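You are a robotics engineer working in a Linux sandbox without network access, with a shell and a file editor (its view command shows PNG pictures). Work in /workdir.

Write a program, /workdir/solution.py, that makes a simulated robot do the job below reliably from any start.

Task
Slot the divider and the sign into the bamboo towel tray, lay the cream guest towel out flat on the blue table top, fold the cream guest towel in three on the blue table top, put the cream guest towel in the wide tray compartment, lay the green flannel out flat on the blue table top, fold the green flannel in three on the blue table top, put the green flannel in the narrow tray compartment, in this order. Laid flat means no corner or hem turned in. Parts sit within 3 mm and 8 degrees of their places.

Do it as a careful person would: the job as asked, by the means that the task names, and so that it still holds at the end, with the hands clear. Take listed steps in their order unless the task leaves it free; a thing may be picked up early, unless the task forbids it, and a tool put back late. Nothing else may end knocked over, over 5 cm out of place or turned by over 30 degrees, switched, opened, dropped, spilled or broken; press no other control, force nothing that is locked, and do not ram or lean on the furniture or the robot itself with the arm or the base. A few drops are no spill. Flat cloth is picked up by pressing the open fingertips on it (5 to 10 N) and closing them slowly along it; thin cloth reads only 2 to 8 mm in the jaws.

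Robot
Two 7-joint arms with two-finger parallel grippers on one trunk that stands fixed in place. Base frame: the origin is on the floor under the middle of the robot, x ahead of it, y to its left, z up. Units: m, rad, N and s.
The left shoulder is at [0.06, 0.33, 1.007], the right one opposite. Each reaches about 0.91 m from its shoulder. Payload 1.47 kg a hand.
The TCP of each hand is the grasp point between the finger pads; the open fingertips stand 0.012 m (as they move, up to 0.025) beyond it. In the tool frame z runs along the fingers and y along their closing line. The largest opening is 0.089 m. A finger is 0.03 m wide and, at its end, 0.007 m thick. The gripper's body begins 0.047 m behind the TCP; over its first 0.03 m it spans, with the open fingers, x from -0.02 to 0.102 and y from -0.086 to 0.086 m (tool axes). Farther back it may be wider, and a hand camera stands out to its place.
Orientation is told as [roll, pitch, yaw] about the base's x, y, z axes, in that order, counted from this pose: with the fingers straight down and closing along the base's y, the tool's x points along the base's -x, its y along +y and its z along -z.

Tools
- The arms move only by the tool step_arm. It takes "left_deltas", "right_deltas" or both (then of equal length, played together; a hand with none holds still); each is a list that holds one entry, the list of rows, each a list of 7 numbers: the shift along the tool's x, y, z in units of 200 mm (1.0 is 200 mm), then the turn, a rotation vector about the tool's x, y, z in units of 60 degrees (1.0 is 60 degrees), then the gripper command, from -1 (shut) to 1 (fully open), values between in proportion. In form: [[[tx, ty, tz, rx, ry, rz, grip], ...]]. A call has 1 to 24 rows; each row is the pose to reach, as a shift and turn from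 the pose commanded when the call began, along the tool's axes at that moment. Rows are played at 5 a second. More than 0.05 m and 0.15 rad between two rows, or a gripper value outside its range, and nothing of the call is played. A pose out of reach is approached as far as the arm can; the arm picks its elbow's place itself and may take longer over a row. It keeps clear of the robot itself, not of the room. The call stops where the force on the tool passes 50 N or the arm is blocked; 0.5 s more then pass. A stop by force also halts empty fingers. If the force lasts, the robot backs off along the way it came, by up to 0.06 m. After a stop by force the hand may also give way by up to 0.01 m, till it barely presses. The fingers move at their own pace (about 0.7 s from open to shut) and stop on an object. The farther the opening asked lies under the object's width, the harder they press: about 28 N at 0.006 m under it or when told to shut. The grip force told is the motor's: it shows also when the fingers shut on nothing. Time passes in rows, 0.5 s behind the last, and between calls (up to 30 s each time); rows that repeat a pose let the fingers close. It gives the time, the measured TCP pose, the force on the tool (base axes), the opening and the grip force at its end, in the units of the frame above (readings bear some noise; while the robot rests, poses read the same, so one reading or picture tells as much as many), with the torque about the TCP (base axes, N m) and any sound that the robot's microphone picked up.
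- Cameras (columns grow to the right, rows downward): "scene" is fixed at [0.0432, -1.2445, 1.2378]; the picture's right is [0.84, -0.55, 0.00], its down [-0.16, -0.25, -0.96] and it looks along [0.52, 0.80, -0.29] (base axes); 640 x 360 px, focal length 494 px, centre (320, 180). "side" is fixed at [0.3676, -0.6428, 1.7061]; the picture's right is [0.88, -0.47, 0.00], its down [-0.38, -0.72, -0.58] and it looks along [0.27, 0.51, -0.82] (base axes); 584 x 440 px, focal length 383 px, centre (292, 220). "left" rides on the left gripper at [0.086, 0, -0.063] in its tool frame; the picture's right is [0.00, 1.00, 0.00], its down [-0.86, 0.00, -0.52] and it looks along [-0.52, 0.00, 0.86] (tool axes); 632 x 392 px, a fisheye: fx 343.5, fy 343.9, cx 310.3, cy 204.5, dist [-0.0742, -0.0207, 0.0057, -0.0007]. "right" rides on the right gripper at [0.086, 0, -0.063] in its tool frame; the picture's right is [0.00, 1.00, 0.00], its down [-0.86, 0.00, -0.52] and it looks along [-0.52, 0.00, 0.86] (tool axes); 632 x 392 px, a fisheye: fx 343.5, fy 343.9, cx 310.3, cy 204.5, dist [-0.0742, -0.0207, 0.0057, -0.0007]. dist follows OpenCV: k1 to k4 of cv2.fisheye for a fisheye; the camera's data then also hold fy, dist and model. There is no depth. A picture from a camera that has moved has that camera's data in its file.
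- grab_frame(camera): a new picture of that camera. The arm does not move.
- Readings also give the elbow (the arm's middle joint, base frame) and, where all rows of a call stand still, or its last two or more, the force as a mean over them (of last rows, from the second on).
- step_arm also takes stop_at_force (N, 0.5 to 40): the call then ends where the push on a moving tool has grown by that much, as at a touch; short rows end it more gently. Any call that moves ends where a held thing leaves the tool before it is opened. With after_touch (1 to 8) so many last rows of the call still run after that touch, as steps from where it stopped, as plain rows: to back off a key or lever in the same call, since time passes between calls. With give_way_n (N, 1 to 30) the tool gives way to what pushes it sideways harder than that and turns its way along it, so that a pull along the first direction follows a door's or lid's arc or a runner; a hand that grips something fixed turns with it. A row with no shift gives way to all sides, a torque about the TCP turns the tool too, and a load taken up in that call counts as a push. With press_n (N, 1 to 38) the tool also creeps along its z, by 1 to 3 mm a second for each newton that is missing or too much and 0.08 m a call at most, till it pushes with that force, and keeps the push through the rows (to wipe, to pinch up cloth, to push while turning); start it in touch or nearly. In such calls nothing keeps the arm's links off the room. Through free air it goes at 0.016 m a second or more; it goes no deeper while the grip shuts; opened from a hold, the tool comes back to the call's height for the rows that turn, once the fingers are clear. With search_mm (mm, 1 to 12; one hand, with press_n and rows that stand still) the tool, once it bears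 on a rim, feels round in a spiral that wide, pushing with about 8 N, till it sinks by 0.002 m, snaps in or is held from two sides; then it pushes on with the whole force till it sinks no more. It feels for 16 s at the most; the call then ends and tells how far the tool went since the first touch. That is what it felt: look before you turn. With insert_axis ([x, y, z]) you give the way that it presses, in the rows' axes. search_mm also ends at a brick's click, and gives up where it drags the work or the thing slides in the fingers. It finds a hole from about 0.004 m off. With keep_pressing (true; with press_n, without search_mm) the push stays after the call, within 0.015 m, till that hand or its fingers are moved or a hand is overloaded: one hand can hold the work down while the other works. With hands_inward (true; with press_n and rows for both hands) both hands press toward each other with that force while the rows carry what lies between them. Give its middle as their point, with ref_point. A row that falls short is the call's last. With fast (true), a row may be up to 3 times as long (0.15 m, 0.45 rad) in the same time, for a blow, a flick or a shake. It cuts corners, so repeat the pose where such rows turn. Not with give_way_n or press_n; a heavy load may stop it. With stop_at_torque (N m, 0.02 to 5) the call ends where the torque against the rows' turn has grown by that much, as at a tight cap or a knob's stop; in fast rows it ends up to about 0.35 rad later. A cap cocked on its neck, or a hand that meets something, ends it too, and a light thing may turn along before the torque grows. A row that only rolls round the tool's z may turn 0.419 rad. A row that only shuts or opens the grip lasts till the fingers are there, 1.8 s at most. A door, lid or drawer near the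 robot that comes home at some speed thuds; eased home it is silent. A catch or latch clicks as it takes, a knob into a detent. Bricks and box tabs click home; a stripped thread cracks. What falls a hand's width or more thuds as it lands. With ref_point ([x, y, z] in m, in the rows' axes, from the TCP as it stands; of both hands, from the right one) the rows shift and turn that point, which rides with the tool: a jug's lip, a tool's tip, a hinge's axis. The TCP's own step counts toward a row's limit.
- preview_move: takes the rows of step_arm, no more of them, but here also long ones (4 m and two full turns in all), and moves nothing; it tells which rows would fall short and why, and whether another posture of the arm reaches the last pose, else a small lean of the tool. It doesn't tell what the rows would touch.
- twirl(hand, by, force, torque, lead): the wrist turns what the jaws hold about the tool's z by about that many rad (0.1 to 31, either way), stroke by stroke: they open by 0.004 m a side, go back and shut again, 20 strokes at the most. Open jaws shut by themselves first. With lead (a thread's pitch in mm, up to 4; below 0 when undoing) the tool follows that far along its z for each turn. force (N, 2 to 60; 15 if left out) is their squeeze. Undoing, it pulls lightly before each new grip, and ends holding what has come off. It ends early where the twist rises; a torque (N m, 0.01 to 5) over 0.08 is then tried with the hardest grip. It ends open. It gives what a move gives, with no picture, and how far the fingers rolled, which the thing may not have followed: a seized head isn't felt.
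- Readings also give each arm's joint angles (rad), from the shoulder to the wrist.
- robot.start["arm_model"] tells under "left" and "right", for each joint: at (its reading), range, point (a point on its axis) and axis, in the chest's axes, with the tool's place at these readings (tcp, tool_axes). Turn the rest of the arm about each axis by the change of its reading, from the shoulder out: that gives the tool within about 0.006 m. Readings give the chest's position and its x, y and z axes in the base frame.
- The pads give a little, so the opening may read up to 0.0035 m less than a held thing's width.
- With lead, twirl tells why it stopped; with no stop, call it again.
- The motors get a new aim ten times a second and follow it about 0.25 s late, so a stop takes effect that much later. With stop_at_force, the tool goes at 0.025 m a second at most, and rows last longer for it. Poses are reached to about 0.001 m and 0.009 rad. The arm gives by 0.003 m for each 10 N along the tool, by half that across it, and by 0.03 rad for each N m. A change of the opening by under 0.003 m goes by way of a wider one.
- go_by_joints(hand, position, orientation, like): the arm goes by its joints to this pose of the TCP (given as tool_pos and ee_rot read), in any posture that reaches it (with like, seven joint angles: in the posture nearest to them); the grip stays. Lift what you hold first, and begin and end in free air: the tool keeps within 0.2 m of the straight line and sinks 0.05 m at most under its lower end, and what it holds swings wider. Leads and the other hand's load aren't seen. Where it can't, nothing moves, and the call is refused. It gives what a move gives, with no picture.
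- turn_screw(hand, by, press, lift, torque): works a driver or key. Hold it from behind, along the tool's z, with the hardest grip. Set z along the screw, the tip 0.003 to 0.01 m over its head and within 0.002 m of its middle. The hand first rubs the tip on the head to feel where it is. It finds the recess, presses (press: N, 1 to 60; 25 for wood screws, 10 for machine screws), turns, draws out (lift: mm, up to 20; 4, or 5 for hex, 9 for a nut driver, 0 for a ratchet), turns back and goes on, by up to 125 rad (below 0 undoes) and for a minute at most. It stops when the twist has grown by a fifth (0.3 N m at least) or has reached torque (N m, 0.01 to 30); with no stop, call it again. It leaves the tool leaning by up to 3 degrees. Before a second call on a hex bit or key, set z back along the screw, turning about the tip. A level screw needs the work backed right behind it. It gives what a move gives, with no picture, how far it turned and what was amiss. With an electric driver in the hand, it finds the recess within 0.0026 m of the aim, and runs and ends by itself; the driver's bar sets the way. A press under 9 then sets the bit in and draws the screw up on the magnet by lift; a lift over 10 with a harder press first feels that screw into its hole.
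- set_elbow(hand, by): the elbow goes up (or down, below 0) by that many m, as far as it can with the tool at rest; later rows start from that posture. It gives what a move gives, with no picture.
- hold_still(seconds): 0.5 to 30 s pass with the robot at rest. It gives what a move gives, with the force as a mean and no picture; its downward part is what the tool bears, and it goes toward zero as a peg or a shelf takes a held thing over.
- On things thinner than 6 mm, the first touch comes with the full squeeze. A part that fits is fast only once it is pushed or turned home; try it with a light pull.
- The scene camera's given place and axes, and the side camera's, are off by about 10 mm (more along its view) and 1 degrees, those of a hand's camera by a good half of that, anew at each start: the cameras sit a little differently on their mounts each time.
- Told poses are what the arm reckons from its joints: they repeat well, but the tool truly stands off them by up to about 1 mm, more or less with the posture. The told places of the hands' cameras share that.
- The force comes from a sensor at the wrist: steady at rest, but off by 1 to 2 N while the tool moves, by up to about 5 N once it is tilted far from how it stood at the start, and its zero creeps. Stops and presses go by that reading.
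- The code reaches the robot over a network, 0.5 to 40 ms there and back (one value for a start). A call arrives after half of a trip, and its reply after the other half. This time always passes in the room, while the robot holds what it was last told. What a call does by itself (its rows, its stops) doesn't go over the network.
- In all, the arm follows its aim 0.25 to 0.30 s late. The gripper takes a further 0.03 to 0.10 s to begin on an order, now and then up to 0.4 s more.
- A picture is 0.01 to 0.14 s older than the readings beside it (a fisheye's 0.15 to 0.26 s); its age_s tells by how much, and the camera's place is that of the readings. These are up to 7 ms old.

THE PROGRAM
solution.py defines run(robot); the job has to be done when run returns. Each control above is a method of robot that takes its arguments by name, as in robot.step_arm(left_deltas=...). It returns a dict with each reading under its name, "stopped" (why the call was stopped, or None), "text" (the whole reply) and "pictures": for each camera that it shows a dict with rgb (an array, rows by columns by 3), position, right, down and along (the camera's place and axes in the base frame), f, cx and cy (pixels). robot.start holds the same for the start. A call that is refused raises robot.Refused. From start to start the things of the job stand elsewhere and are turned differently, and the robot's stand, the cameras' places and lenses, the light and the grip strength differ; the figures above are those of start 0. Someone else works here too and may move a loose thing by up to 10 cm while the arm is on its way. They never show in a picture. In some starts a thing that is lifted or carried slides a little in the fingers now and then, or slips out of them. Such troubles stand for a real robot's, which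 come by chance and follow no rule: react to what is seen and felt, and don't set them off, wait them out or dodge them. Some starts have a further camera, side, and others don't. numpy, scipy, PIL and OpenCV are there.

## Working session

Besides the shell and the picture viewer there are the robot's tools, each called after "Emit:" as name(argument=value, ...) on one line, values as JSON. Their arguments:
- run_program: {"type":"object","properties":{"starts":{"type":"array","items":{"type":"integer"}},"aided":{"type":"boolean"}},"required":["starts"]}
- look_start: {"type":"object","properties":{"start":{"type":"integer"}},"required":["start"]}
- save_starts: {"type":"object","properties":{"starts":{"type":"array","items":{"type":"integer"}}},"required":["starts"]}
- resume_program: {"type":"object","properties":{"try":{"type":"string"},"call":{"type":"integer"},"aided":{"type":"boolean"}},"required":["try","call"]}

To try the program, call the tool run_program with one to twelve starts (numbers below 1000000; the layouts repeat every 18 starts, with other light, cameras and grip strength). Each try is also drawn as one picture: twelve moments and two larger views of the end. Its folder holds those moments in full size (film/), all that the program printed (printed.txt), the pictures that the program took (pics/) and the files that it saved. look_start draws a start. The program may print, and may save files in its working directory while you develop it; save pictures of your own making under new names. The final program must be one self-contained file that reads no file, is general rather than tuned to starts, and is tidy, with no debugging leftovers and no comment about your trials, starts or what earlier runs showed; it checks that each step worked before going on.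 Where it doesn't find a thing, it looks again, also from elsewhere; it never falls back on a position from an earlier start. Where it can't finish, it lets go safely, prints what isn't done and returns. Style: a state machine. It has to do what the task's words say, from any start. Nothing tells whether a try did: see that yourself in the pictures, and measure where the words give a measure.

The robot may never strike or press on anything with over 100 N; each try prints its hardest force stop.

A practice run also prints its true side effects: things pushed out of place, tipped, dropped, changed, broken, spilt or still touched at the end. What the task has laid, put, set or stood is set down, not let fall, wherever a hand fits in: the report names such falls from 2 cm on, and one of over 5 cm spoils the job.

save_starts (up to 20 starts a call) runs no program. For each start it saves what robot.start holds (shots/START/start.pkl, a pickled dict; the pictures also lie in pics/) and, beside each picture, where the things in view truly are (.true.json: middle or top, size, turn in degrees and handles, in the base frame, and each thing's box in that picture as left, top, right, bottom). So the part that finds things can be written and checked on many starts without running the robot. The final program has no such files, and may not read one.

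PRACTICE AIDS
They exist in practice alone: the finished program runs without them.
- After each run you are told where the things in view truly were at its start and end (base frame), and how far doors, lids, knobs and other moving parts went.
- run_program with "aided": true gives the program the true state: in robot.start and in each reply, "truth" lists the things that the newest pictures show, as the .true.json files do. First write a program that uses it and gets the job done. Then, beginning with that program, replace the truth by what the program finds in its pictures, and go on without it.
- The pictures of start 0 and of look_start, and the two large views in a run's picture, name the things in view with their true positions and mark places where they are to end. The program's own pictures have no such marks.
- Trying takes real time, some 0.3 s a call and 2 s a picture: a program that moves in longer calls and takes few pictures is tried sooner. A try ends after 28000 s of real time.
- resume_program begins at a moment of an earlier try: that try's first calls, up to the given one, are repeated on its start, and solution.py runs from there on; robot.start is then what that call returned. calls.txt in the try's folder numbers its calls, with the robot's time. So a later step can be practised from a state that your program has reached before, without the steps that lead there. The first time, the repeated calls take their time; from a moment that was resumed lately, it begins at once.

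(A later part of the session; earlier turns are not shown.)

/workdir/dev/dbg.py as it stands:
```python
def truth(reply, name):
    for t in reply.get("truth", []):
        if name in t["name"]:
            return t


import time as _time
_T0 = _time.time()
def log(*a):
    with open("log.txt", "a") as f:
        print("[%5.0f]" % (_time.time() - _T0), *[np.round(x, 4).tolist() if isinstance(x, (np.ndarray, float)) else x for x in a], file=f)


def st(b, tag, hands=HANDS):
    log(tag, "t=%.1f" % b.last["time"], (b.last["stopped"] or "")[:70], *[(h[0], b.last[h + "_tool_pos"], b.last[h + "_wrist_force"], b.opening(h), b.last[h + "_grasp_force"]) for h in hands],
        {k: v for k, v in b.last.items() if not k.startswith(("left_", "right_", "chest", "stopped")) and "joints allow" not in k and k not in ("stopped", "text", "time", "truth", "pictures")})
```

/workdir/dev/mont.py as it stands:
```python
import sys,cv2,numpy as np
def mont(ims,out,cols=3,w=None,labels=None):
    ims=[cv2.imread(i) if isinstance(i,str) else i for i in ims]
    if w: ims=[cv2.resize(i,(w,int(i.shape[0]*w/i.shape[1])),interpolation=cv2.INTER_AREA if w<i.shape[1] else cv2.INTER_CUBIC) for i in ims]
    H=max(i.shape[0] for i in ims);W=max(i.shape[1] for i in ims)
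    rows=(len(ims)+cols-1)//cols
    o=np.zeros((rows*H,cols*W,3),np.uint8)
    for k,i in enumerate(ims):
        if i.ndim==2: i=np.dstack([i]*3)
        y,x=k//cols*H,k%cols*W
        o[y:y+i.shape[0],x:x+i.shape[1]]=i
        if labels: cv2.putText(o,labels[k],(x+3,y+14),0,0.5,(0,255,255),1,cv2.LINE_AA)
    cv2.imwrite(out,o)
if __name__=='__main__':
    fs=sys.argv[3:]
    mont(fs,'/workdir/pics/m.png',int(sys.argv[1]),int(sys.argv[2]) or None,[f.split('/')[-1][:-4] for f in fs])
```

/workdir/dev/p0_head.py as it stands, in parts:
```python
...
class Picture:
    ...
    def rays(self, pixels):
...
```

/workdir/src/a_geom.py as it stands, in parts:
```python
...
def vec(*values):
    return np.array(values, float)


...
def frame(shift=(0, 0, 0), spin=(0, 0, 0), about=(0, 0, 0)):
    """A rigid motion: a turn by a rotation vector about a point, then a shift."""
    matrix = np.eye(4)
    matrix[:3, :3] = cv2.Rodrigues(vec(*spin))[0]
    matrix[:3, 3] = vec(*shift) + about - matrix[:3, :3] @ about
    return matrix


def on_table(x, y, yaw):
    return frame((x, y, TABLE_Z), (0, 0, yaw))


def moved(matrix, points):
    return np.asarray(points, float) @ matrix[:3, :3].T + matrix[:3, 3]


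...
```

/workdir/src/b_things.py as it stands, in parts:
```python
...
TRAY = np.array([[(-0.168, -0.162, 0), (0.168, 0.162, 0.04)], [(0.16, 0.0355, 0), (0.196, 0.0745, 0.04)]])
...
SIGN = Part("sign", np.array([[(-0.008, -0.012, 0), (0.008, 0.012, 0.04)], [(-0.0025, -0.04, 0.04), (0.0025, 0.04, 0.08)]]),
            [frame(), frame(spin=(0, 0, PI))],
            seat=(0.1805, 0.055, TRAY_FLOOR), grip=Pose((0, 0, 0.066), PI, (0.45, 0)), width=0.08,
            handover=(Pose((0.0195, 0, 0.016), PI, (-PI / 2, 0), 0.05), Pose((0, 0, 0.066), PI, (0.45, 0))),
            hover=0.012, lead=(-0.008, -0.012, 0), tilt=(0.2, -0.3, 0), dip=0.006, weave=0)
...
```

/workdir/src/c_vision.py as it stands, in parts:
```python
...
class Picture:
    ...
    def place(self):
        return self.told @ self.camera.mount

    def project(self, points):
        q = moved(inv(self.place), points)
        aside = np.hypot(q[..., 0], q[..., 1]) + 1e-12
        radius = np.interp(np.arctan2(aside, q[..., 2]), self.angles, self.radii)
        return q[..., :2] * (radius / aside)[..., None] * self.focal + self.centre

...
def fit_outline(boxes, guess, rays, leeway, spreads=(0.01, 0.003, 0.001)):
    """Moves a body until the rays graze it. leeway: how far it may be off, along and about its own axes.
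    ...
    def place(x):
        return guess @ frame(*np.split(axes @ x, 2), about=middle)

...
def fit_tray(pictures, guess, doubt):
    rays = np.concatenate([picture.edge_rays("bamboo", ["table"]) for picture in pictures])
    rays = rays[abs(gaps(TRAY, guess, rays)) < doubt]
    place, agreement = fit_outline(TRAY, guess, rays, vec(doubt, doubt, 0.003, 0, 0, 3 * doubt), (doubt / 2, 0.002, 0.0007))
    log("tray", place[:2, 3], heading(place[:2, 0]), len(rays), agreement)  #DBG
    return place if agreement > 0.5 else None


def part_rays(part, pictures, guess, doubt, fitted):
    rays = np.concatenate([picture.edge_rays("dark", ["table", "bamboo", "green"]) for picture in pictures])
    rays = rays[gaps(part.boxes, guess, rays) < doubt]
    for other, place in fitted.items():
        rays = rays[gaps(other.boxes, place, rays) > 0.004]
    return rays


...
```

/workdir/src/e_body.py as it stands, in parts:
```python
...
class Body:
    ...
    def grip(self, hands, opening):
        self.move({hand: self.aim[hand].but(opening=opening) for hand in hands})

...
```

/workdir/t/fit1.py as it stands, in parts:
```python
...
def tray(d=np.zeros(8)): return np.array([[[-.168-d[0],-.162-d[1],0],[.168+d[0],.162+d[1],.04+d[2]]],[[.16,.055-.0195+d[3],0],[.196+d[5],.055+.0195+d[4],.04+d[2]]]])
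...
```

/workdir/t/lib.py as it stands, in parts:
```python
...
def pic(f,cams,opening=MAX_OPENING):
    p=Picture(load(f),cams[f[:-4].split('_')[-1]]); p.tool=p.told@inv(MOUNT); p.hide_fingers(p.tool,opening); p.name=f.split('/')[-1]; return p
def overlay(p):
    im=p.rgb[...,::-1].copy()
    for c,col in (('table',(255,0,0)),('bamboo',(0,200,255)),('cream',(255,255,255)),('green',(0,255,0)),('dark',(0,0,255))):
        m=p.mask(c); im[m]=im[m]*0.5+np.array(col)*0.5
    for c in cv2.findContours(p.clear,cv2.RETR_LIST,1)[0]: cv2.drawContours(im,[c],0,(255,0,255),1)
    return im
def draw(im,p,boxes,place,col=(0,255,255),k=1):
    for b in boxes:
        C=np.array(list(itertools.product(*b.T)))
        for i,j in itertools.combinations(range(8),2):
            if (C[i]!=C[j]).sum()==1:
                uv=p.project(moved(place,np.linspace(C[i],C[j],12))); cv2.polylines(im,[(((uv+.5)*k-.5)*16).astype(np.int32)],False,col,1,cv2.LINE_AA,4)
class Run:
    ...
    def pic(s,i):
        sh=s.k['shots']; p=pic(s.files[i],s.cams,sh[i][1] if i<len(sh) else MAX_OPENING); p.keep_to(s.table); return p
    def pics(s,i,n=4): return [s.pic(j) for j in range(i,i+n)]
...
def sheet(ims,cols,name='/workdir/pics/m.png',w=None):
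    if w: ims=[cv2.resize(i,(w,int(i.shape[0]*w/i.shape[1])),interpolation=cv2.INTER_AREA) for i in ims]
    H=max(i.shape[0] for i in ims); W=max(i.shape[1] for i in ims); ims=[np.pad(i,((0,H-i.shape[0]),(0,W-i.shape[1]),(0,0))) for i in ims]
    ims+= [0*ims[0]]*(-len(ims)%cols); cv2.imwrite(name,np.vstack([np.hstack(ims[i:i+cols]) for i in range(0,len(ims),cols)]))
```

Emit:
run_program(starts=[0,2,3,4,8,9], aided=true)

```text
start 0: the program ran to its end; ended at 212 s after 151 calls; force stops 0; side effects: none; picture: runs/011_start0/film.png
truly, at the start (base frame, m): dark divider middle [0.717, -0.055, 0.762], turned 65.0 degrees; towel sign middle [0.7, 0.081, 0.78], turned -89.0 degrees; cream guest towel middle [0.789, 0.413, 0.764], its own corners [[0.762, 0.489, 0.743], [0.729, 0.391, 0.743], [0.803, 0.268, 0.743], [0.764, 0.491, 0.793]], 22% lying open; blue table top top [0.77, -0.05, 0.74], turned -90.0 degrees; wide tray compartment top [0.665, -0.358, 0.746], turned -90.0 degrees; green flannel middle [0.569, 0.388, 0.763], its own corners [[0.605, 0.372, 0.743], [0.556, 0.286, 0.749], [0.491, 0.319, 0.748], [0.657, 0.437, 0.755]], 30% lying open; narrow tray compartment top [0.665, -0.519, 0.746], turned -90.0 degrees
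truly, at the end (base frame, m): dark divider middle [0.66, -0.452, 0.768], turned 90.0 degrees; towel sign middle [0.781, -0.145, 0.772], turned -90.0 degrees; cream guest towel middle [0.789, 0.413, 0.764], its own corners [[0.762, 0.489, 0.743], [0.729, 0.391, 0.743], [0.803, 0.268, 0.743], [0.764, 0.491, 0.793]], 22% lying open; blue table top top [0.77, -0.05, 0.74], turned -90.0 degrees; wide tray compartment top [0.66, -0.358, 0.746], turned -90.0 degrees; green flannel middle [0.569, 0.388, 0.763], its own corners [[0.605, 0.372, 0.743], [0.556, 0.286, 0.749], [0.491, 0.319, 0.748], [0.657, 0.437, 0.755]], 30% lying open; narrow tray compartment top [0.66, -0.519, 0.746], turned -90.0 degrees; towel tray leaflet middle [1.002, -0.066, 0.873], turned -92.0 degrees; bamboo towel tray middle [0.674, -0.425, 0.76], turned -90.0 degrees
SLOT_IN: the sign did not go into its seat
SLOT_IN: stopped in row 17 (right hand): the held thing left the tool; the commanded pose is now the measured one
STAND_UP: the sign is no longer where it was
STAND_UP: the sign is no longer where it was
STAND_UP: a pose was out of reach
Not done: the sign is not in its place in the tray, the cream guest towel is not in its place in the tray, the green flannel is not in its place in the tray

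start 2: the program ran to its end; ended at 116 s after 76 calls; force stops 0; side effects: none; picture: runs/011_start2/film.png
truly, at the start (base frame, m): dark divider middle [0.622, -0.264, 0.762], turned -95.0 degrees; towel sign middle [0.704, -0.109, 0.78], turned -114.0 degrees; cream guest towel middle [0.738, 0.156, 0.765], its own corners [[0.75, 0.234, 0.744], [0.672, 0.166, 0.743], [0.679, 0.034, 0.743], [0.744, 0.229, 0.791]], 22% lying open; blue table top top [0.72, -0.3, 0.74], turned -90.0 degrees; wide tray compartment top [0.615, -0.608, 0.746], turned -90.0 degrees; green flannel middle [0.527, 0.107, 0.761], its own corners [[0.569, 0.084, 0.743], [0.513, 0.008, 0.748], [0.443, 0.038, 0.747], [0.613, 0.141, 0.748]], 30% lying open; narrow tray compartment top [0.615, -0.769, 0.746], turned -90.0 degrees
truly, at the end (base frame, m): dark divider middle [0.608, -0.703, 0.768], turned -91.0 degrees; towel sign middle [0.79, -0.623, 0.786], turned -90.0 degrees; cream guest towel middle [0.738, 0.156, 0.765], its own corners [[0.75, 0.234, 0.744], [0.672, 0.166, 0.743], [0.679, 0.034, 0.743], [0.744, 0.229, 0.791]], 22% lying open; blue table top top [0.72, -0.3, 0.74], turned -90.0 degrees; wide tray compartment top [0.609, -0.609, 0.746], turned -91.0 degrees; green flannel middle [0.527, 0.107, 0.761], its own corners [[0.569, 0.084, 0.743], [0.513, 0.008, 0.748], [0.443, 0.038, 0.747], [0.613, 0.141, 0.748]], 30% lying open; narrow tray compartment top [0.607, -0.77, 0.746], turned -91.0 degrees; bamboo towel tray middle [0.622, -0.676, 0.76], turned -91.0 degrees; towel tray leaflet middle [0.959, -0.3, 0.873], turned -90.0 degrees
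Not done: the cream guest towel is not in its place in the tray, the green flannel is not in its place in the tray

start 3: the program ran to its end; ended at 211 s after 130 calls; force stops 0; side effects: none; picture: runs/011_start3/film.png
truly, at the start (base frame, m): dark divider middle [0.661, 0.114, 0.762], turned -123.0 degrees; towel sign middle [0.711, 0.328, 0.78], turned -129.0 degrees; cream guest towel middle [0.676, 0.612, 0.765], its own corners [[0.664, 0.687, 0.743], [0.606, 0.601, 0.743], [0.663, 0.467, 0.743], [0.655, 0.691, 0.793]], 23% lying open; blue table top top [0.67, 0.15, 0.74], turned -90.0 degrees; wide tray compartment top [0.565, -0.158, 0.746], turned -90.0 degrees; green flannel middle [0.455, 0.505, 0.762], its own corners [[0.492, 0.482, 0.744], [0.429, 0.413, 0.745], [0.365, 0.444, 0.746], [0.548, 0.532, 0.755]], 30% lying open; narrow tray compartment top [0.565, -0.319, 0.746], turned -90.0 degrees; bamboo towel tray middle [0.579, -0.225, 0.76], turned -90.0 degrees
truly, at the end (base frame, m): dark divider middle [0.551, -0.255, 0.768], turned -91.0 degrees; towel sign middle [0.732, -0.177, 0.786], turned -90.0 degrees; cream guest towel middle [0.676, 0.612, 0.765], its own corners [[0.664, 0.687, 0.743], [0.606, 0.601, 0.743], [0.663, 0.467, 0.743], [0.655, 0.691, 0.793]], 23% lying open; blue table top top [0.67, 0.15, 0.74], turned -90.0 degrees; wide tray compartment top [0.552, -0.162, 0.746], turned -91.0 degrees; green flannel middle [0.455, 0.505, 0.762], its own corners [[0.492, 0.482, 0.744], [0.429, 0.413, 0.745], [0.365, 0.444, 0.746], [0.548, 0.532, 0.755]], 30% lying open; narrow tray compartment top [0.549, -0.323, 0.746], turned -91.0 degrees; bamboo towel tray middle [0.565, -0.229, 0.76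], turned -91.0 degrees; towel tray leaflet middle [0.914, 0.095, 0.873], turned -90.0 degrees
SLOT_IN: the sign did not go into its seat
Not done: the sign is not in its place in the tray, the cream guest towel is not in its place in the tray, the green flannel is not in its place in the tray

start 4: the program ran to its end; ended at 238 s after 171 calls; force stops 0; side effects: none; picture: runs/011_start4/film.png
truly, at the start (base frame, m): dark divider middle [0.664, 0.041, 0.762], turned -34.0 degrees; towel sign middle [0.774, 0.266, 0.78], turned -98.0 degrees; cream guest towel middle [0.758, 0.444, 0.764], its own corners [[0.755, 0.529, 0.743], [0.694, 0.444, 0.743], [0.72, 0.303, 0.743], [0.751, 0.519, 0.801]], 23% lying open; blue table top top [0.72, 0.0, 0.74], turned -90.0 degrees; wide tray compartment top [0.615, -0.308, 0.746], turned -90.0 degrees; green flannel middle [0.528, 0.38, 0.762], its own corners [[0.571, 0.373, 0.744], [0.543, 0.286, 0.744], [0.474, 0.288, 0.747], [0.6, 0.448, 0.751]], 28% lying open; narrow tray compartment top [0.615, -0.469, 0.746], turned -90.0 degrees
truly, at the end (base frame, m): dark divider middle [0.597, -0.409, 0.768], turned -91.0 degrees; towel sign middle [0.78, -0.332, 0.786], turned -90.0 degrees; cream guest towel middle [0.758, 0.444, 0.764], its own corners [[0.755, 0.529, 0.743], [0.694, 0.444, 0.743], [0.72, 0.303, 0.743], [0.751, 0.519, 0.801]], 23% lying open; blue table top top [0.72, 0.0, 0.74], turned -90.0 degrees; wide tray compartment top [0.599, -0.315, 0.746], turned -91.0 degrees; green flannel middle [0.528, 0.38, 0.762], its own corners [[0.571, 0.373, 0.744], [0.543, 0.286, 0.744], [0.474, 0.288, 0.747], [0.6, 0.448, 0.751]], 28% lying open; narrow tray compartment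 top [0.596, -0.476, 0.746], turned -91.0 degrees; bamboo towel tray middle [0.612, -0.383, 0.76], turned -91.0 degrees; towel tray leaflet middle [0.948, 0.093, 0.873], turned -88.0 degrees
STAND_UP: the sign is no longer where it was
Not done: the cream guest towel is not in its place in the tray, the green flannel is not in its place in the tray

start 8: the program ran to its end; ended at 204 s after 118 calls; force stops 0; side effects: none; picture: runs/011_start8/film.png
truly, at the start (base frame, m): dark divider middle [0.734, -0.227, 0.762], turned 144.0 degrees; towel sign middle [0.8, 0.011, 0.78], turned -72.0 degrees; cream guest towel middle [0.755, 0.245, 0.763], its own corners [[0.761, 0.328, 0.743], [0.688, 0.252, 0.743], [0.706, 0.107, 0.743], [0.764, 0.324, 0.788]], 23% lying open; blue table top top [0.72, -0.2, 0.74], turned -90.0 degrees; wide tray compartment top [0.615, -0.508, 0.746], turned -90.0 degrees; green flannel middle [0.526, 0.2, 0.762], its own corners [[0.565, 0.203, 0.743], [0.561, 0.104, 0.75], [0.495, 0.1, 0.748], [0.568, 0.295, 0.751]], 32% lying open; narrow tray compartment top [0.615, -0.669, 0.746], turned -90.0 degrees; bamboo towel tray middle [0.629, -0.575, 0.76], turned -90.0 degrees
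truly, at the end (base frame, m): dark divider middle [0.613, -0.602, 0.768], turned 90.0 degrees; towel sign middle [0.794, 0.016, 0.78], turned -72.0 degrees; cream guest towel middle [0.755, 0.245, 0.763], its own corners [[0.761, 0.328, 0.743], [0.688, 0.252, 0.743], [0.706, 0.107, 0.743], [0.764, 0.324, 0.788]], 23% lying open; blue table top top [0.72, -0.2, 0.74], turned -90.0 degrees; wide tray compartment top [0.613, -0.508, 0.746], turned -90.0 degrees; green flannel middle [0.526, 0.2, 0.762], its own corners [[0.565, 0.203, 0.743], [0.561, 0.104, 0.75], [0.495, 0.1, 0.748], [0.568, 0.295, 0.751]], 32% lying open; narrow tray compartment top [0.613, -0.669, 0.746], turned -90.0 degrees; towel tray leaflet middle [0.956, -0.303, 0.873], turned -88.0 degrees
SLOT_IN: the sign did not go into its seat
SLOT_IN: the sign did not go into its seat
Not done: the sign is not in its place in the tray, the cream guest towel is not in its place in the tray, the green flannel is not in its place in the tray

start 9: the program ran to its end; ended at 111 s after 74 calls; force stops 0; side effects: none; picture: runs/011_start9/film.png
truly, at the start (base frame, m): dark divider middle [0.6, -0.108, 0.762], turned -104.0 degrees; towel sign middle [0.647, 0.072, 0.78], turned -100.0 degrees; cream guest towel middle [0.77, 0.352, 0.763], its own corners [[0.769, 0.432, 0.743], [0.7, 0.353, 0.743], [0.719, 0.216, 0.743], [0.77, 0.436, 0.786]], 23% lying open; blue table top top [0.72, -0.1, 0.74], turned -90.0 degrees; wide tray compartment top [0.615, -0.408, 0.746], turned -90.0 degrees; green flannel middle [0.53, 0.282, 0.763], its own corners [[0.569, 0.263, 0.747], [0.509, 0.189, 0.745], [0.453, 0.213, 0.746], [0.622, 0.321, 0.754]], 29% lying open; narrow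 tray compartment top [0.615, -0.569, 0.746], turned -90.0 degrees; bamboo towel tray middle [0.629, -0.475, 0.76], turned -90.0 degrees
truly, at the end (base frame, m): dark divider middle [0.608, -0.499, 0.768], turned -90.0 degrees; towel sign middle [0.79, -0.419, 0.786], turned -89.0 degrees; cream guest towel middle [0.77, 0.352, 0.763], its own corners [[0.769, 0.432, 0.743], [0.7, 0.353, 0.743], [0.719, 0.216, 0.743], [0.77, 0.436, 0.786]], 23% lying open; blue table top top [0.72, -0.1, 0.74], turned -90.0 degrees; wide tray compartment top [0.608, -0.406, 0.746], turned -90.0 degrees; green flannel middle [0.53, 0.282, 0.763], its own corners [[0.569, 0.263, 0.747], [0.509, 0.189, 0.745], [0.453, 0.213, 0.746], [0.622, 0.321, 0.754]], 29% lying open; narrow tray compartment top [0.609, -0.567, 0.746], turned -90.0 degrees; towel tray leaflet middle [0.959, -0.1, 0.873], turned -90.0 degrees; bamboo towel tray middle [0.623, -0.473, 0.76], turned -90.0 degrees
Not done: the cream guest towel is not in its place in the tray, the green flannel is not in its place in the tray
```

```bash
cd /workdir; for s in 0 2 3 4 8 9; do echo == $s; grep -E "STATE [SB]|SETB|dipped|home|seat off|line|fall|reach" runs/011_start$s/log.txt | cut -c9- | sed -e "s/stopped in row.*by as muc/STOP/; s/'name.*'centre'//; s/'size.*'yaw'//; s/'foot_top.*//" | cut -c1-200; done
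```

```text
== 0
STATE SURVEY divider t=0.0
seat off 0.4698
STATE SLOT_IN divider t=33.5
line [-0.0001, -0.0003, -0.0089] [0.0, 0.0039, 0.0015] 1.0 seen [0.6651, -0.4519, 0.8844] tray z 0.7381 {: [0.665, -0.452, 0.886], : 90.0, 'tilt': 0, 
dipped 0.0120 t=52.5  ['r', [0.6629, -0.4512, 0.8285], [0.3, 0.7, -1.4], 0.014] 
home -0.0002 t=62.3 stopped in row 10 (right hand): the force on the tool changed by as mu ['r', [0.6604, -0.4513, 0.7928], [0.0, 0.5, 0.5], 0.014] 
seat off 0.0014
seat off 0.4728
STATE SLOT_IN sign t=74.9
line [-0.0003, -0.0008, -0.005] [-0.0027, -0.0036, -0.0021] 0.5678 seen [0.839, -0.3696, 0.8273] tray z 0.7397 {: [0.841, -0.369, 0.831], : -90.0, 'tilt': 0, 
dipped 0.0060 t=95.2  ['r', [0.8119, -0.3794, 0.8466], [1.3, 2.9, -1.4], 0.0801] 
home 0.0307 t=103.7 STOP ['r', [0.8246, -0.3731, 0.8474], [0.2, 1.3, 0.1], 0.0801] 
line [-0.0016, 0.0003, -0.001] [0.002, 0.0222, 0.0052] 0.528 seen [0.824, -0.3727, 0.8299] tray z 0.7395 {: [0.826, -0.372, 0.835], : -87.0, 'tilt': 2, 
dipped 0.0060 t=112.1  ['r', [0.8246, -0.3783, 0.8453], [1.8, 3.0, -2.8], 0.0801] 
home 0.0298 t=121.2 STOP ['r', [0.8335, -0.3766, 0.8473], [0.6, 1.8, 0.0], 0.0801] 
SETBACK the sign did not go into its seat
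seat off 0.4744
STATE SLOT_IN sign t=139.0
SETBACK stopped in row 17 (right hand): the held thing left the tool; the commanded pose is now the measured one
seat off 0.2796
STATE STAND_UP sign t=162.9
SETBACK the sign is no longer where it was
seat off 0.283
STATE STAND_UP sign t=185.6
SETBACK the sign is no longer where it was
seat off 0.2804
STATE STAND_UP sign t=199.8
! t=209.1  ['r', [0.8246, -0.1803, 0.8159], [1.1, 1.7, -0.2], 0.0497] {'right hand out of reach, approached as far as the arm can': 'row 2 (row 2: the arm is stretched; short by 0.006 m and 0.14 rad)'
SETBACK a pose was out of reach
== 2
STATE SURVEY divider t=0.0
seat off 0.4541
STATE SLOT_IN divider t=29.9
line [-0.0001, -0.0018, -0.0057] [0.0003, 0.0041, -0.0032] 1.0 seen [0.6128, -0.7043, 0.8864] tray z 0.7385 {: [0.613, -0.703, 0.887], : -90.0, 'tilt': 0, 
dipped 0.0120 t=49.4  ['r', [0.6118, -0.7013, 0.8257], [0.1, -0.5, -1.4], 0.014] 
home 0.0015 t=58.8 stopped in row 10 (right hand): the force on the tool changed by as mu ['r', [0.6079, -0.7011, 0.7917], [-0.4, 0.0, -1.0], 0.014] 
seat off 0.0018
seat off 0.5273
STATE SLOT_IN sign t=76.4
line [0.0061, -0.0016, -0.0106] [0.0014, -0.0137, -0.0024] 0.8075 seen [0.794, -0.6234, 0.8211] tray z 0.7387 {: [0.796, -0.622, 0.822], : -90.0, 'tilt': 0, 
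dipped 0.0060 t=95.3  ['r', [0.7627, -0.6309, 0.8489], [-0.4, -0.9, 1.5], 0.08] 
home -0.0060 t=105.4  ['r', [0.7798, -0.6231, 0.8216], [1.8, 0.5, 5.9], 0.08] 
seat off 0.0055
== 3
STATE SURVEY divider t=0.0
seat off 0.4648
STATE SLOT_IN divider t=26.9
line [0.0, 0.0001, 0.0007] [-0.0, -0.0005, -0.0018] 1.0 seen [0.5658, -0.2497, 0.8922] tray z 0.7403 {: [0.562, -0.25, 0.893], : -90.0, 'tilt': 0, 
dipped 0.0120 t=45.8  ['r', [0.5669, -0.2505, 0.8198], [0.0, -0.2, -1.1], 0.014] 
home -0.0015 t=55.4 stopped in row 10 (right hand): the force on the tool changed by as mu ['r', [0.5635, -0.2502, 0.7841], [-1.3, -0.3, 0.4], 0.014] 
seat off 0.0061
seat off 0.5117
STATE BRING sign t=67.7
seat off 0.2919
STATE SLOT_IN sign t=100.3
line [0.0055, 0.0004, -0.0075] [0.0031, -0.0796, -0.0025] 0.8163 seen [0.7397, -0.1706, 0.825] tray z 0.7398 {: [0.739, -0.171, 0.83], : -90.0, 'tilt': 0, 
dipped 0.0060 t=119.2  ['r', [0.7206, -0.1786, 0.8482], [0.1, -0.7, 0.7], 0.0799] 
home 0.0287 t=127.6 STOP ['r', [0.7349, -0.1709, 0.8482], [0.3, 0.1, 1.7], 0.0799] 
line [-0.0024, 0.0001, -0.0016] [0.0017, 0.0237, 0.0004] 0.5969 seen [0.7332, -0.1714, 0.8303] tray z 0.7399 {: [0.735, -0.172, 0.837], : -89.0, 'tilt': 5, 
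dipped 0.0060 t=136.0  ['r', [0.725, -0.1782, 0.8496], [-0.1, -0.9, -0.1], 0.0799] 
home 0.0272 t=145.0 STOP ['r', [0.7357, -0.1761, 0.8485], [0.0, -0.5, 0.6], 0.0799] 
SETBACK the sign did not go into its seat
seat off 0.2905
STATE SLOT_IN sign t=160.3
line [-0.0025, 0.0008, -0.0037] [0.002, -0.0302, -0.0067] 0.6518 seen [0.7371, -0.1691, 0.8283] tray z 0.7402 {: [0.737, -0.17, 0.831], : -91.0, 'tilt': 0, 
dipped 0.0060 t=178.9  ['r', [0.7273, -0.1802, 0.8455], [0.1, -0.9, -0.3], 0.0799] 
home 0.0310 t=187.4 STOP ['r', [0.7403, -0.1747, 0.8467], [-0.4, -0.8, 2.4], 0.0799] 
line [-0.0015, -0.0002, -0.0001] [0.0056, 0.0215, -0.0074] 0.6301 seen [0.7353, -0.1735, 0.8318] tray z 0.74 {: [0.736, -0.174, 0.835], : -91.0, 'tilt': 3, 
dipped 0.0060 t=195.8  ['r', [0.7291, -0.1768, 0.8448], [0.0, -1.0, -0.3], 0.0799] 
home -0.0032 t=207.4 stopped in row 12 (right hand): the force on the tool changed by as mu ['r', [0.7368, -0.1759, 0.8126], [0.1, -1.3, 1.1], 0.0799] 
== 4
STATE SURVEY divider t=0.0
seat off 0.5736
STATE SLOT_IN divider t=28.8
line [0.0001, 0.0003, 0.0031] [-0.0, -0.0065, -0.0029] 1.0 seen [0.6133, -0.4007, 0.895] tray z 0.7402 {: [0.615, -0.401, 0.895], : -90.0, 'tilt': 0, 
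dipped 0.0120 t=50.0  ['r', [0.6127, -0.4028, 0.817], [0.0, 0.1, -1.3], 0.0139] 
home -0.0003 t=59.6 stopped in row 10 (right hand): the force on the tool changed by as mu ['r', [0.6092, -0.4029, 0.7828], [0.1, 0.4, -0.3], 0.0139] 
seat off 0.0025
seat off 0.5907
STATE BRING sign t=74.1
seat off 0.4036
STATE SLOT_IN sign t=107.3
line [0.002, 0.0007, -0.001] [0.0032, -0.017, -0.0107] 0.8529 seen [0.7911, -0.324, 0.8311] tray z 0.7405 {: [0.794, -0.324, 0.834], : -91.0, 'tilt': 0, 
dipped 0.0060 t=125.2  ['r', [0.7704, -0.3315, 0.8418], [0.1, 0.7, 0.1], 0.08] 
home -0.0060 t=135.3  ['r', [0.783, -0.3263, 0.8107], [-1.0, 1.1, 3.6], 0.08] 
seat off 0.0092
STATE SLOT_IN sign t=141.3
line [0.0013, 0.0004, -0.0092] [-0.0031, -0.0265, 0.0043] 0.8384 seen [0.7838, -0.3254, 0.8228] tray z 0.7393 {: [0.786, -0.326, 0.825], : -90.0, 'tilt': 1, 
dipped -0.0028 t=157.3 stopped in row 14 (right hand): the force on the tool changed by as mu ['r', [0.7566, -0.3379, 0.8568], [0.0, 0.3, 1.1], 0.08] 
line [-0.0026, -0.0002, -0.003] [-0.0053, 0.0404, -0.0026] 0.6535 seen [0.7655, -0.3296, 0.8299] tray z 0.7409 {: [0.767, -0.33, 0.831], : -87.0, 'tilt': 18, 
dipped 0.0060 t=164.7  ['r', [0.766, -0.335, 0.853], [-0.7, 1.1, 1.1], 0.08] 
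home -0.0012 t=175.7 stopped in row 12 (right hand): the force on the tool changed by as mu ['r', [0.7769, -0.3325, 0.824], [0.8, 0.7, 1.6], 0.08] 
seat off 0.322
STATE STAND_UP sign t=181.7
SETBACK the sign is no longer where it was
seat off 0.0057
== 8
STATE SURVEY divider t=0.0
seat off 0.5073
STATE SLOT_IN divider t=28.3
line [0.0001, -0.0005, 0.0011] [0.0001, -0.0032, -0.0014] 1.0 seen [0.613, -0.6036, 0.8929] tray z 0.7409 {: [0.615, -0.603, 0.894], : 90.0, 'tilt': 0, 
dipped 0.0120 t=48.2  ['r', [0.6148, -0.6019, 0.8203], [0.0, -0.1, -1.4], 0.0141] 
home -0.0014 t=58.1 stopped in row 10 (right hand): the force on the tool changed by as mu ['r', [0.6109, -0.6019, 0.7844], [-0.1, -0.2, 0.3], 0.0141] 
seat off 0.0008
seat off 0.537
STATE SLOT_IN sign t=71.0
line [0.0015, -0.0008, -0.0027] [-0.0013, -0.0207, 0.0018] 0.8495 seen [0.7924, -0.5237, 0.8274] tray z 0.7379 {: [0.795, -0.523, 0.83], : -90.0, 'tilt': 0, 
dipped 0.0017 t=90.9 stopped in row 22 (right hand): the force on the tool changed by as mu ['r', [0.7646, -0.5322, 0.8448], [0.0, -0.4, 1.1], 0.08] 
home 0.0333 t=99.3 STOP ['r', [0.7777, -0.526, 0.8459], [0.4, -0.9, 1.4], 0.08] 
line [-0.0023, -0.0, -0.0005] [-0.0, 0.0373, 0.004] 0.5632 seen [0.7765, -0.5264, 0.8294] tray z 0.741 {: [0.78, -0.525, 0.833], : -88.0, 'tilt': 3, 
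dipped 0.0060 t=107.7  ['r', [0.7759, -0.5291, 0.8445], [0.0, -0.3, 0.2], 0.08] 
home 0.0293 t=116.9 STOP ['r', [0.7848, -0.5279, 0.8456], [0.1, -0.4, 2.0], 0.08] 
SETBACK the sign did not go into its seat
seat off 0.5347
STATE SLOT_IN sign t=134.0
line [0.0041, -0.0016, -0.0033] [-0.0061, -0.0482, -0.0027] 0.8316 seen [0.7929, -0.5239, 0.8285] tray z 0.7408 {: [0.795, -0.523, 0.833], : -90.0, 'tilt': 1, 
dipped 0.0060 t=154.9  ['r', [0.7728, -0.5306, 0.8447], [0.0, -0.9, 0.0], 0.08] 
home 0.0290 t=163.4 STOP ['r', [0.7859, -0.5251, 0.8453], [0.0, -1.1, 1.4], 0.08] 
line [-0.0027, 0.0003, 0.0016] [-0.0002, 0.0472, 0.0089] 0.6042 seen [0.7859, -0.5263, 0.8346] tray z 0.7412 {: [0.789, -0.525, 0.838], : -90.0, 'tilt': 4, 
dipped 0.0060 t=171.7  ['r', [0.7755, -0.5286, 0.8432], [0.2, -0.8, -0.1], 0.08] 
home 0.0295 t=180.9 STOP ['r', [0.7832, -0.528, 0.8446], [0.2, -0.5, 1.9], 0.08] 
SETBACK the sign did not go into its seat
seat off 0.5387
STATE SLOT_IN sign t=201.1
== 9
STATE SURVEY divider t=0.0
seat off 0.4311
STATE SLOT_IN divider t=29.2
line [0.0001, -0.0033, -0.0094] [-0.0109, -0.0019, 0.0005] 0.9919 seen [0.6173, -0.5041, 0.8827] tray z 0.7394 {: [0.617, -0.501, 0.888], : -90.0, 'tilt': 0, 
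dipped 0.0120 t=48.4  ['r', [0.6166, -0.4986, 0.8298], [0.2, -0.6, -0.7], 0.014] 
home -0.0060 t=58.1  ['r', [0.6129, -0.4987, 0.7897], [0.2, 0.3, 3.3], 0.014] 
seat off 0.0037
seat off 0.5156
STATE SLOT_IN sign t=69.4
line [0.0016, -0.0012, -0.004] [0.0093, -0.015, -0.0048] 0.7252 seen [0.7954, -0.4193, 0.8293] tray z 0.7386 {: [0.796, -0.418, 0.831], : -90.0, 'tilt': 0, 
dipped 0.0060 t=89.9  ['r', [0.7757, -0.4239, 0.8442], [0.2, -0.2, 0.0], 0.08] 
home -0.0005 t=100.2 stopped in row 12 (right hand): the force on the tool changed by as mu ['r', [0.7885, -0.4177, 0.8141], [0.4, -0.3, 0.9], 0.08] 
seat off 0.0032
```

```bash
cd /workdir && cat > t/a7.py <<'E'
exec(open('/workdir/t/lib.py').read())
ims=[]
for s,tr0 in ((8,(.613,-.575,0)),(3,(.56,-.225,0)),(0,(.66,-.425,0))):
    r=Run(f'011_start{s}'); sh=r.k['shots']; held=[i for i,x in enumerate(sh) if .078<x[1]<0.082]
    p=r.pic(held[0]); guess=p.tool@inv(SIGN.grip.matrix); tray=fit_tray([p],on_table(*tr0),.012)
    g=tray@frame((*SIGN.seat[:2],.052)); rays=part_rays(SIGN,[p],g,.015,{})
    h,a=fit_outline(SIGN.boxes,g,rays,vec(0.004, 0.003, 0.005, 0.01, 0.03, 0.02), (0.004, 0.001, 0.0002))
    k=3; im=cv2.convertScaleAbs(cv2.resize(p.rgb[...,::-1],None,fx=k,fy=k,interpolation=cv2.INTER_CUBIC),alpha=1.5); im0=im.copy()
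    for uv in p.project(rays[:,0]+rays[:,1]): cv2.circle(im,((uv+.5)*k).astype(int),1,(0,255,0),-1)
    draw(im,p,SIGN.boxes,h,(0,0,255),k); draw(im,p,TRAY,tray,(255,255,0),k); draw(im,p,np.array([[(.1805-.0085,.055-.0125,.0399),(.1805+.0085,.055+.0125,.04)]]),tray,(255,255,255),k)
    c=(p.project(moved(h,(0,0,.03)))*k).astype(int); print(moved(inv(tray),p.place[:3,3]))
    ims+=[i[max(0,c[1]-230):c[1]+300,c[0]-320:c[0]+320] for i in (im0,im)]
sheet(ims[::2]+ims[1::2],3)
E
python3 t/a7.py
```

```text
    tray [0.6109, -0.5755] -0.0026 218 1.0
[0.22391088 0.04658462 0.21296545]
    tray [0.5595, -0.223] -0.0008 206 0.9951
[0.22826332 0.05000807 0.21440147]
    tray [0.659, -0.4255] 0.001 167 0.8563
[0.22400558 0.05365152 0.22021493]
```

View /workdir/pics/m.png

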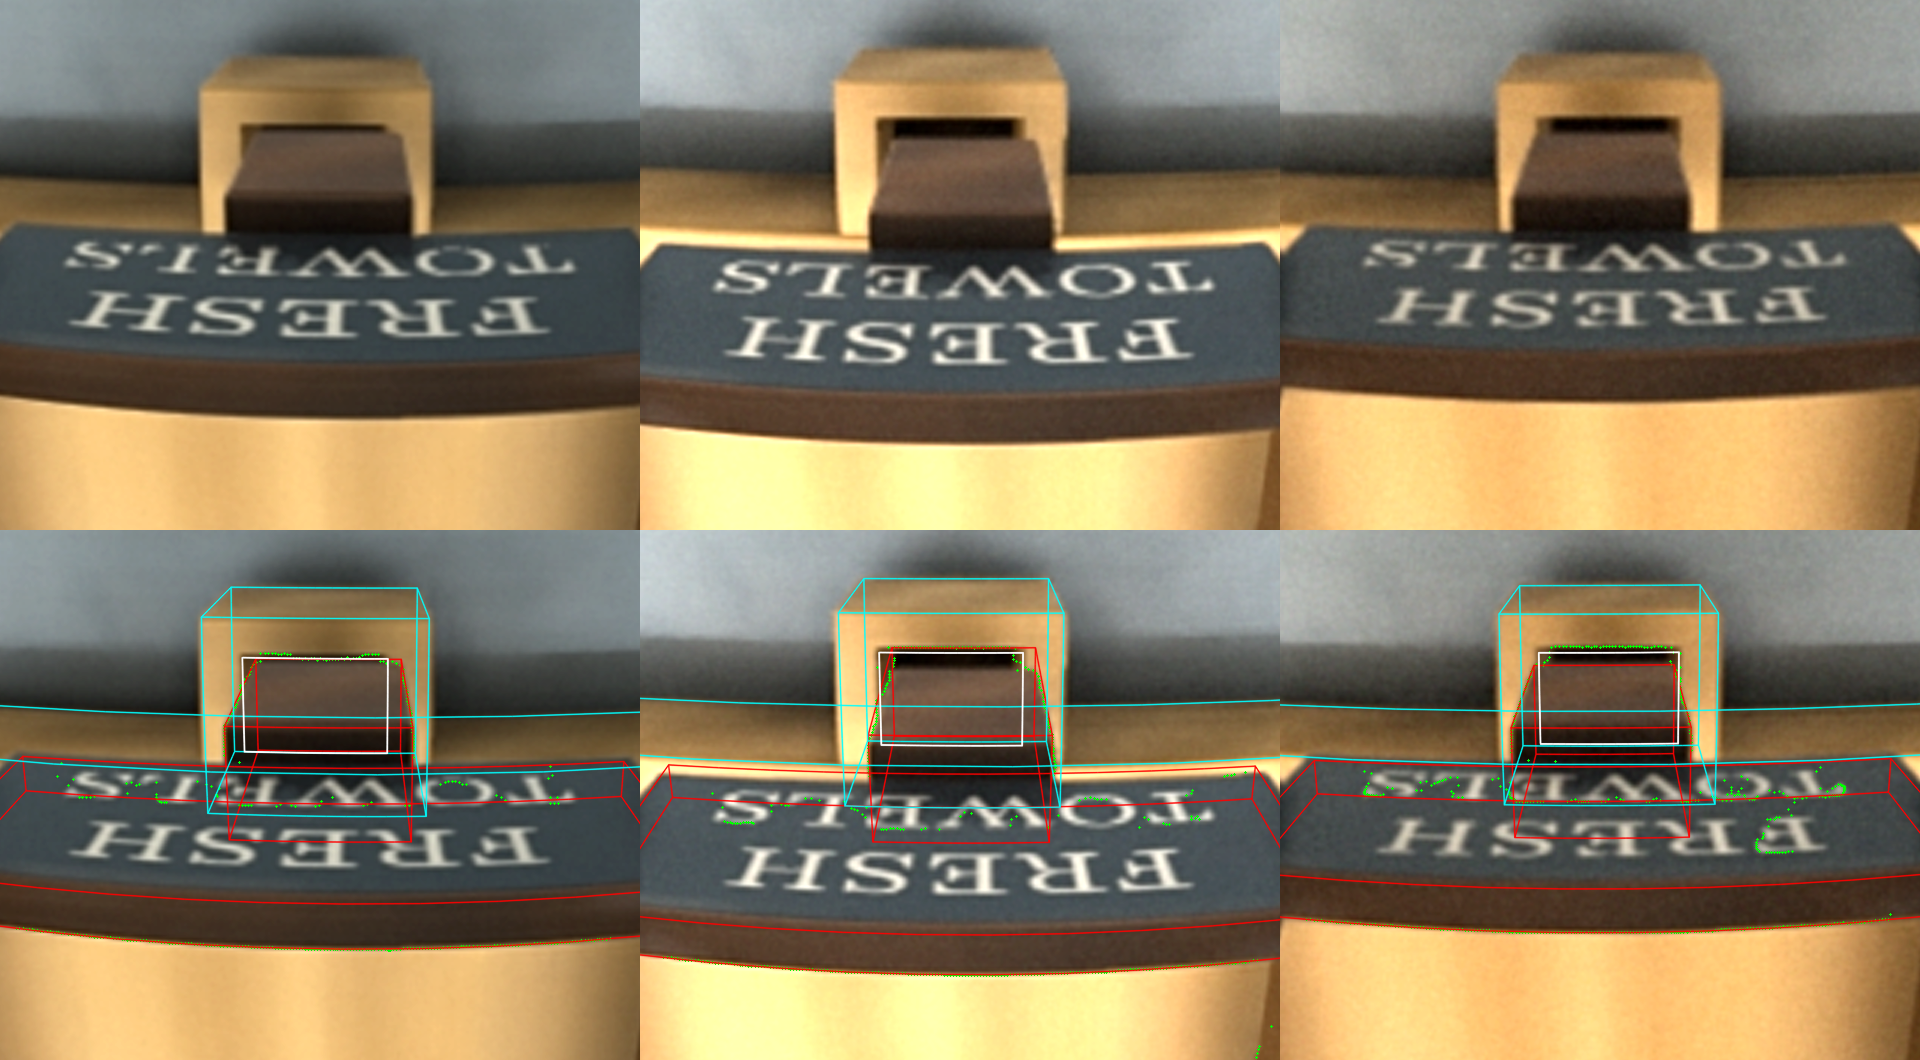

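```bash
cd /workdir && tail -22 runs/011_start0/log.txt | grep -v truth | cut -c9-260; cat > t/a8.py <<'E'
exec(open('/workdir/t/lib.py').read())
ims=[]
def crop(p,P,pl,R=60,k=4):
    rays=part_rays(SIGN,[p],pl,.03,{})
    o=[]
    for j,src in enumerate((p.rgb[...,::-1],overlay(p))):
        im=cv2.resize(src,None,fx=k,fy=k,interpolation=cv2.INTER_CUBIC)
        if j==0:
            for uv in p.project(rays[:,0]+rays[:,1]): cv2.circle(im,((uv+.5)*k).astype(int),1,(0,255,0),-1)
        c=(p.project(P)*k).astype(int)+300; im=np.pad(im,((300,300),(300,300),(0,0))); o.append(im[c[1]-150:c[1]+150,c[0]-190:c[0]+190])
    return np.vstack(o)
r=Run('011_start4'); n=len(r.files); pl=r.tray@frame(SIGN.seat)
for p in r.pics(n-4): ims.append(crop(p,moved(pl,(0,0,.06)),pl))
r=Run('011_start0'); sh=r.k['shots']; hv=[i for i,x in enumerate(sh) if .048<x[1]<0.052]; print(hv,len(r.files))
pl=frame((.82,-.17,.71)); p=r.pic(len(r.files)-1); ims.append(crop(p,moved(p.tool,(-.02,0,.09)),frame(moved(p.tool,(-.02,0,.09))-(0,0,.04)),k=1))
r=Run('011_start2'); n=len(r.files); pl=r.tray@frame(SIGN.seat)
for p in r.pics(n-4): ims.append(crop(p,moved(pl,(0,0,.06)),pl))
sheet(ims,5)
E
python3 t/a8.py
```

```text
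hover right 262 0.3931 [0.0011, -0.001, -0.0007] 0.0018 -4.0603 [-0.4219, 0.2484]
SETBACK the sign is no longer where it was
STATE RECOVER sign t=172.6
STATE INSPECT_PART sign t=175.6
unwind [[-2.423, -0.766, 2.473, 1.121, 0.805, 0.972, -0.023]]
part sign [0.78, -0.1375] 692 0.684 [0.7802, -0.1426, 0.7754] [0.0141, 0.8078, 0.5893] -0.0101
seat off 0.283
STATE STAND_UP sign t=185.6
hover right 299 0.4916 [0.0014, -0.0018, -0.0032] -0.0033 -4.0923 [-0.4301, 0.2773]
SETBACK the sign is no longer where it was
STATE RECOVER sign t=193.4
STATE INSPECT_PART sign t=195.6
part sign [0.78, -0.1425] 690 0.7957 [0.7808, -0.145, 0.7722] [0.0029, 0.806, 0.5919] -0.0005
seat off 0.2804
STATE STAND_UP sign t=199.8
hover right 169 0.6509 [0.0003, -0.0003, -0.0] -0.0006 -4.0795 [-0.4234, 0.2586]
! t=209.1  ['r', [0.8246, -0.1803, 0.8159], [1.1, 1.7, -0.2], 0.0497] {'right hand out of reach, approached as far as the arm can': 'row 2 (row 2: the arm is stretched; short by 0.006 m and 0.14 rad)'}
  q [[0.099, 1.347, -0.005, 0.426, 0.391, 1.164, 0.925]] [[[0.8127, -0.172, 0.7934], -4.0794, [-0.4225, 0.2579]]]
SETBACK a pose was out of reach
STATE RECOVER sign t=209.1
[16, 46, 55, 64] 65
```

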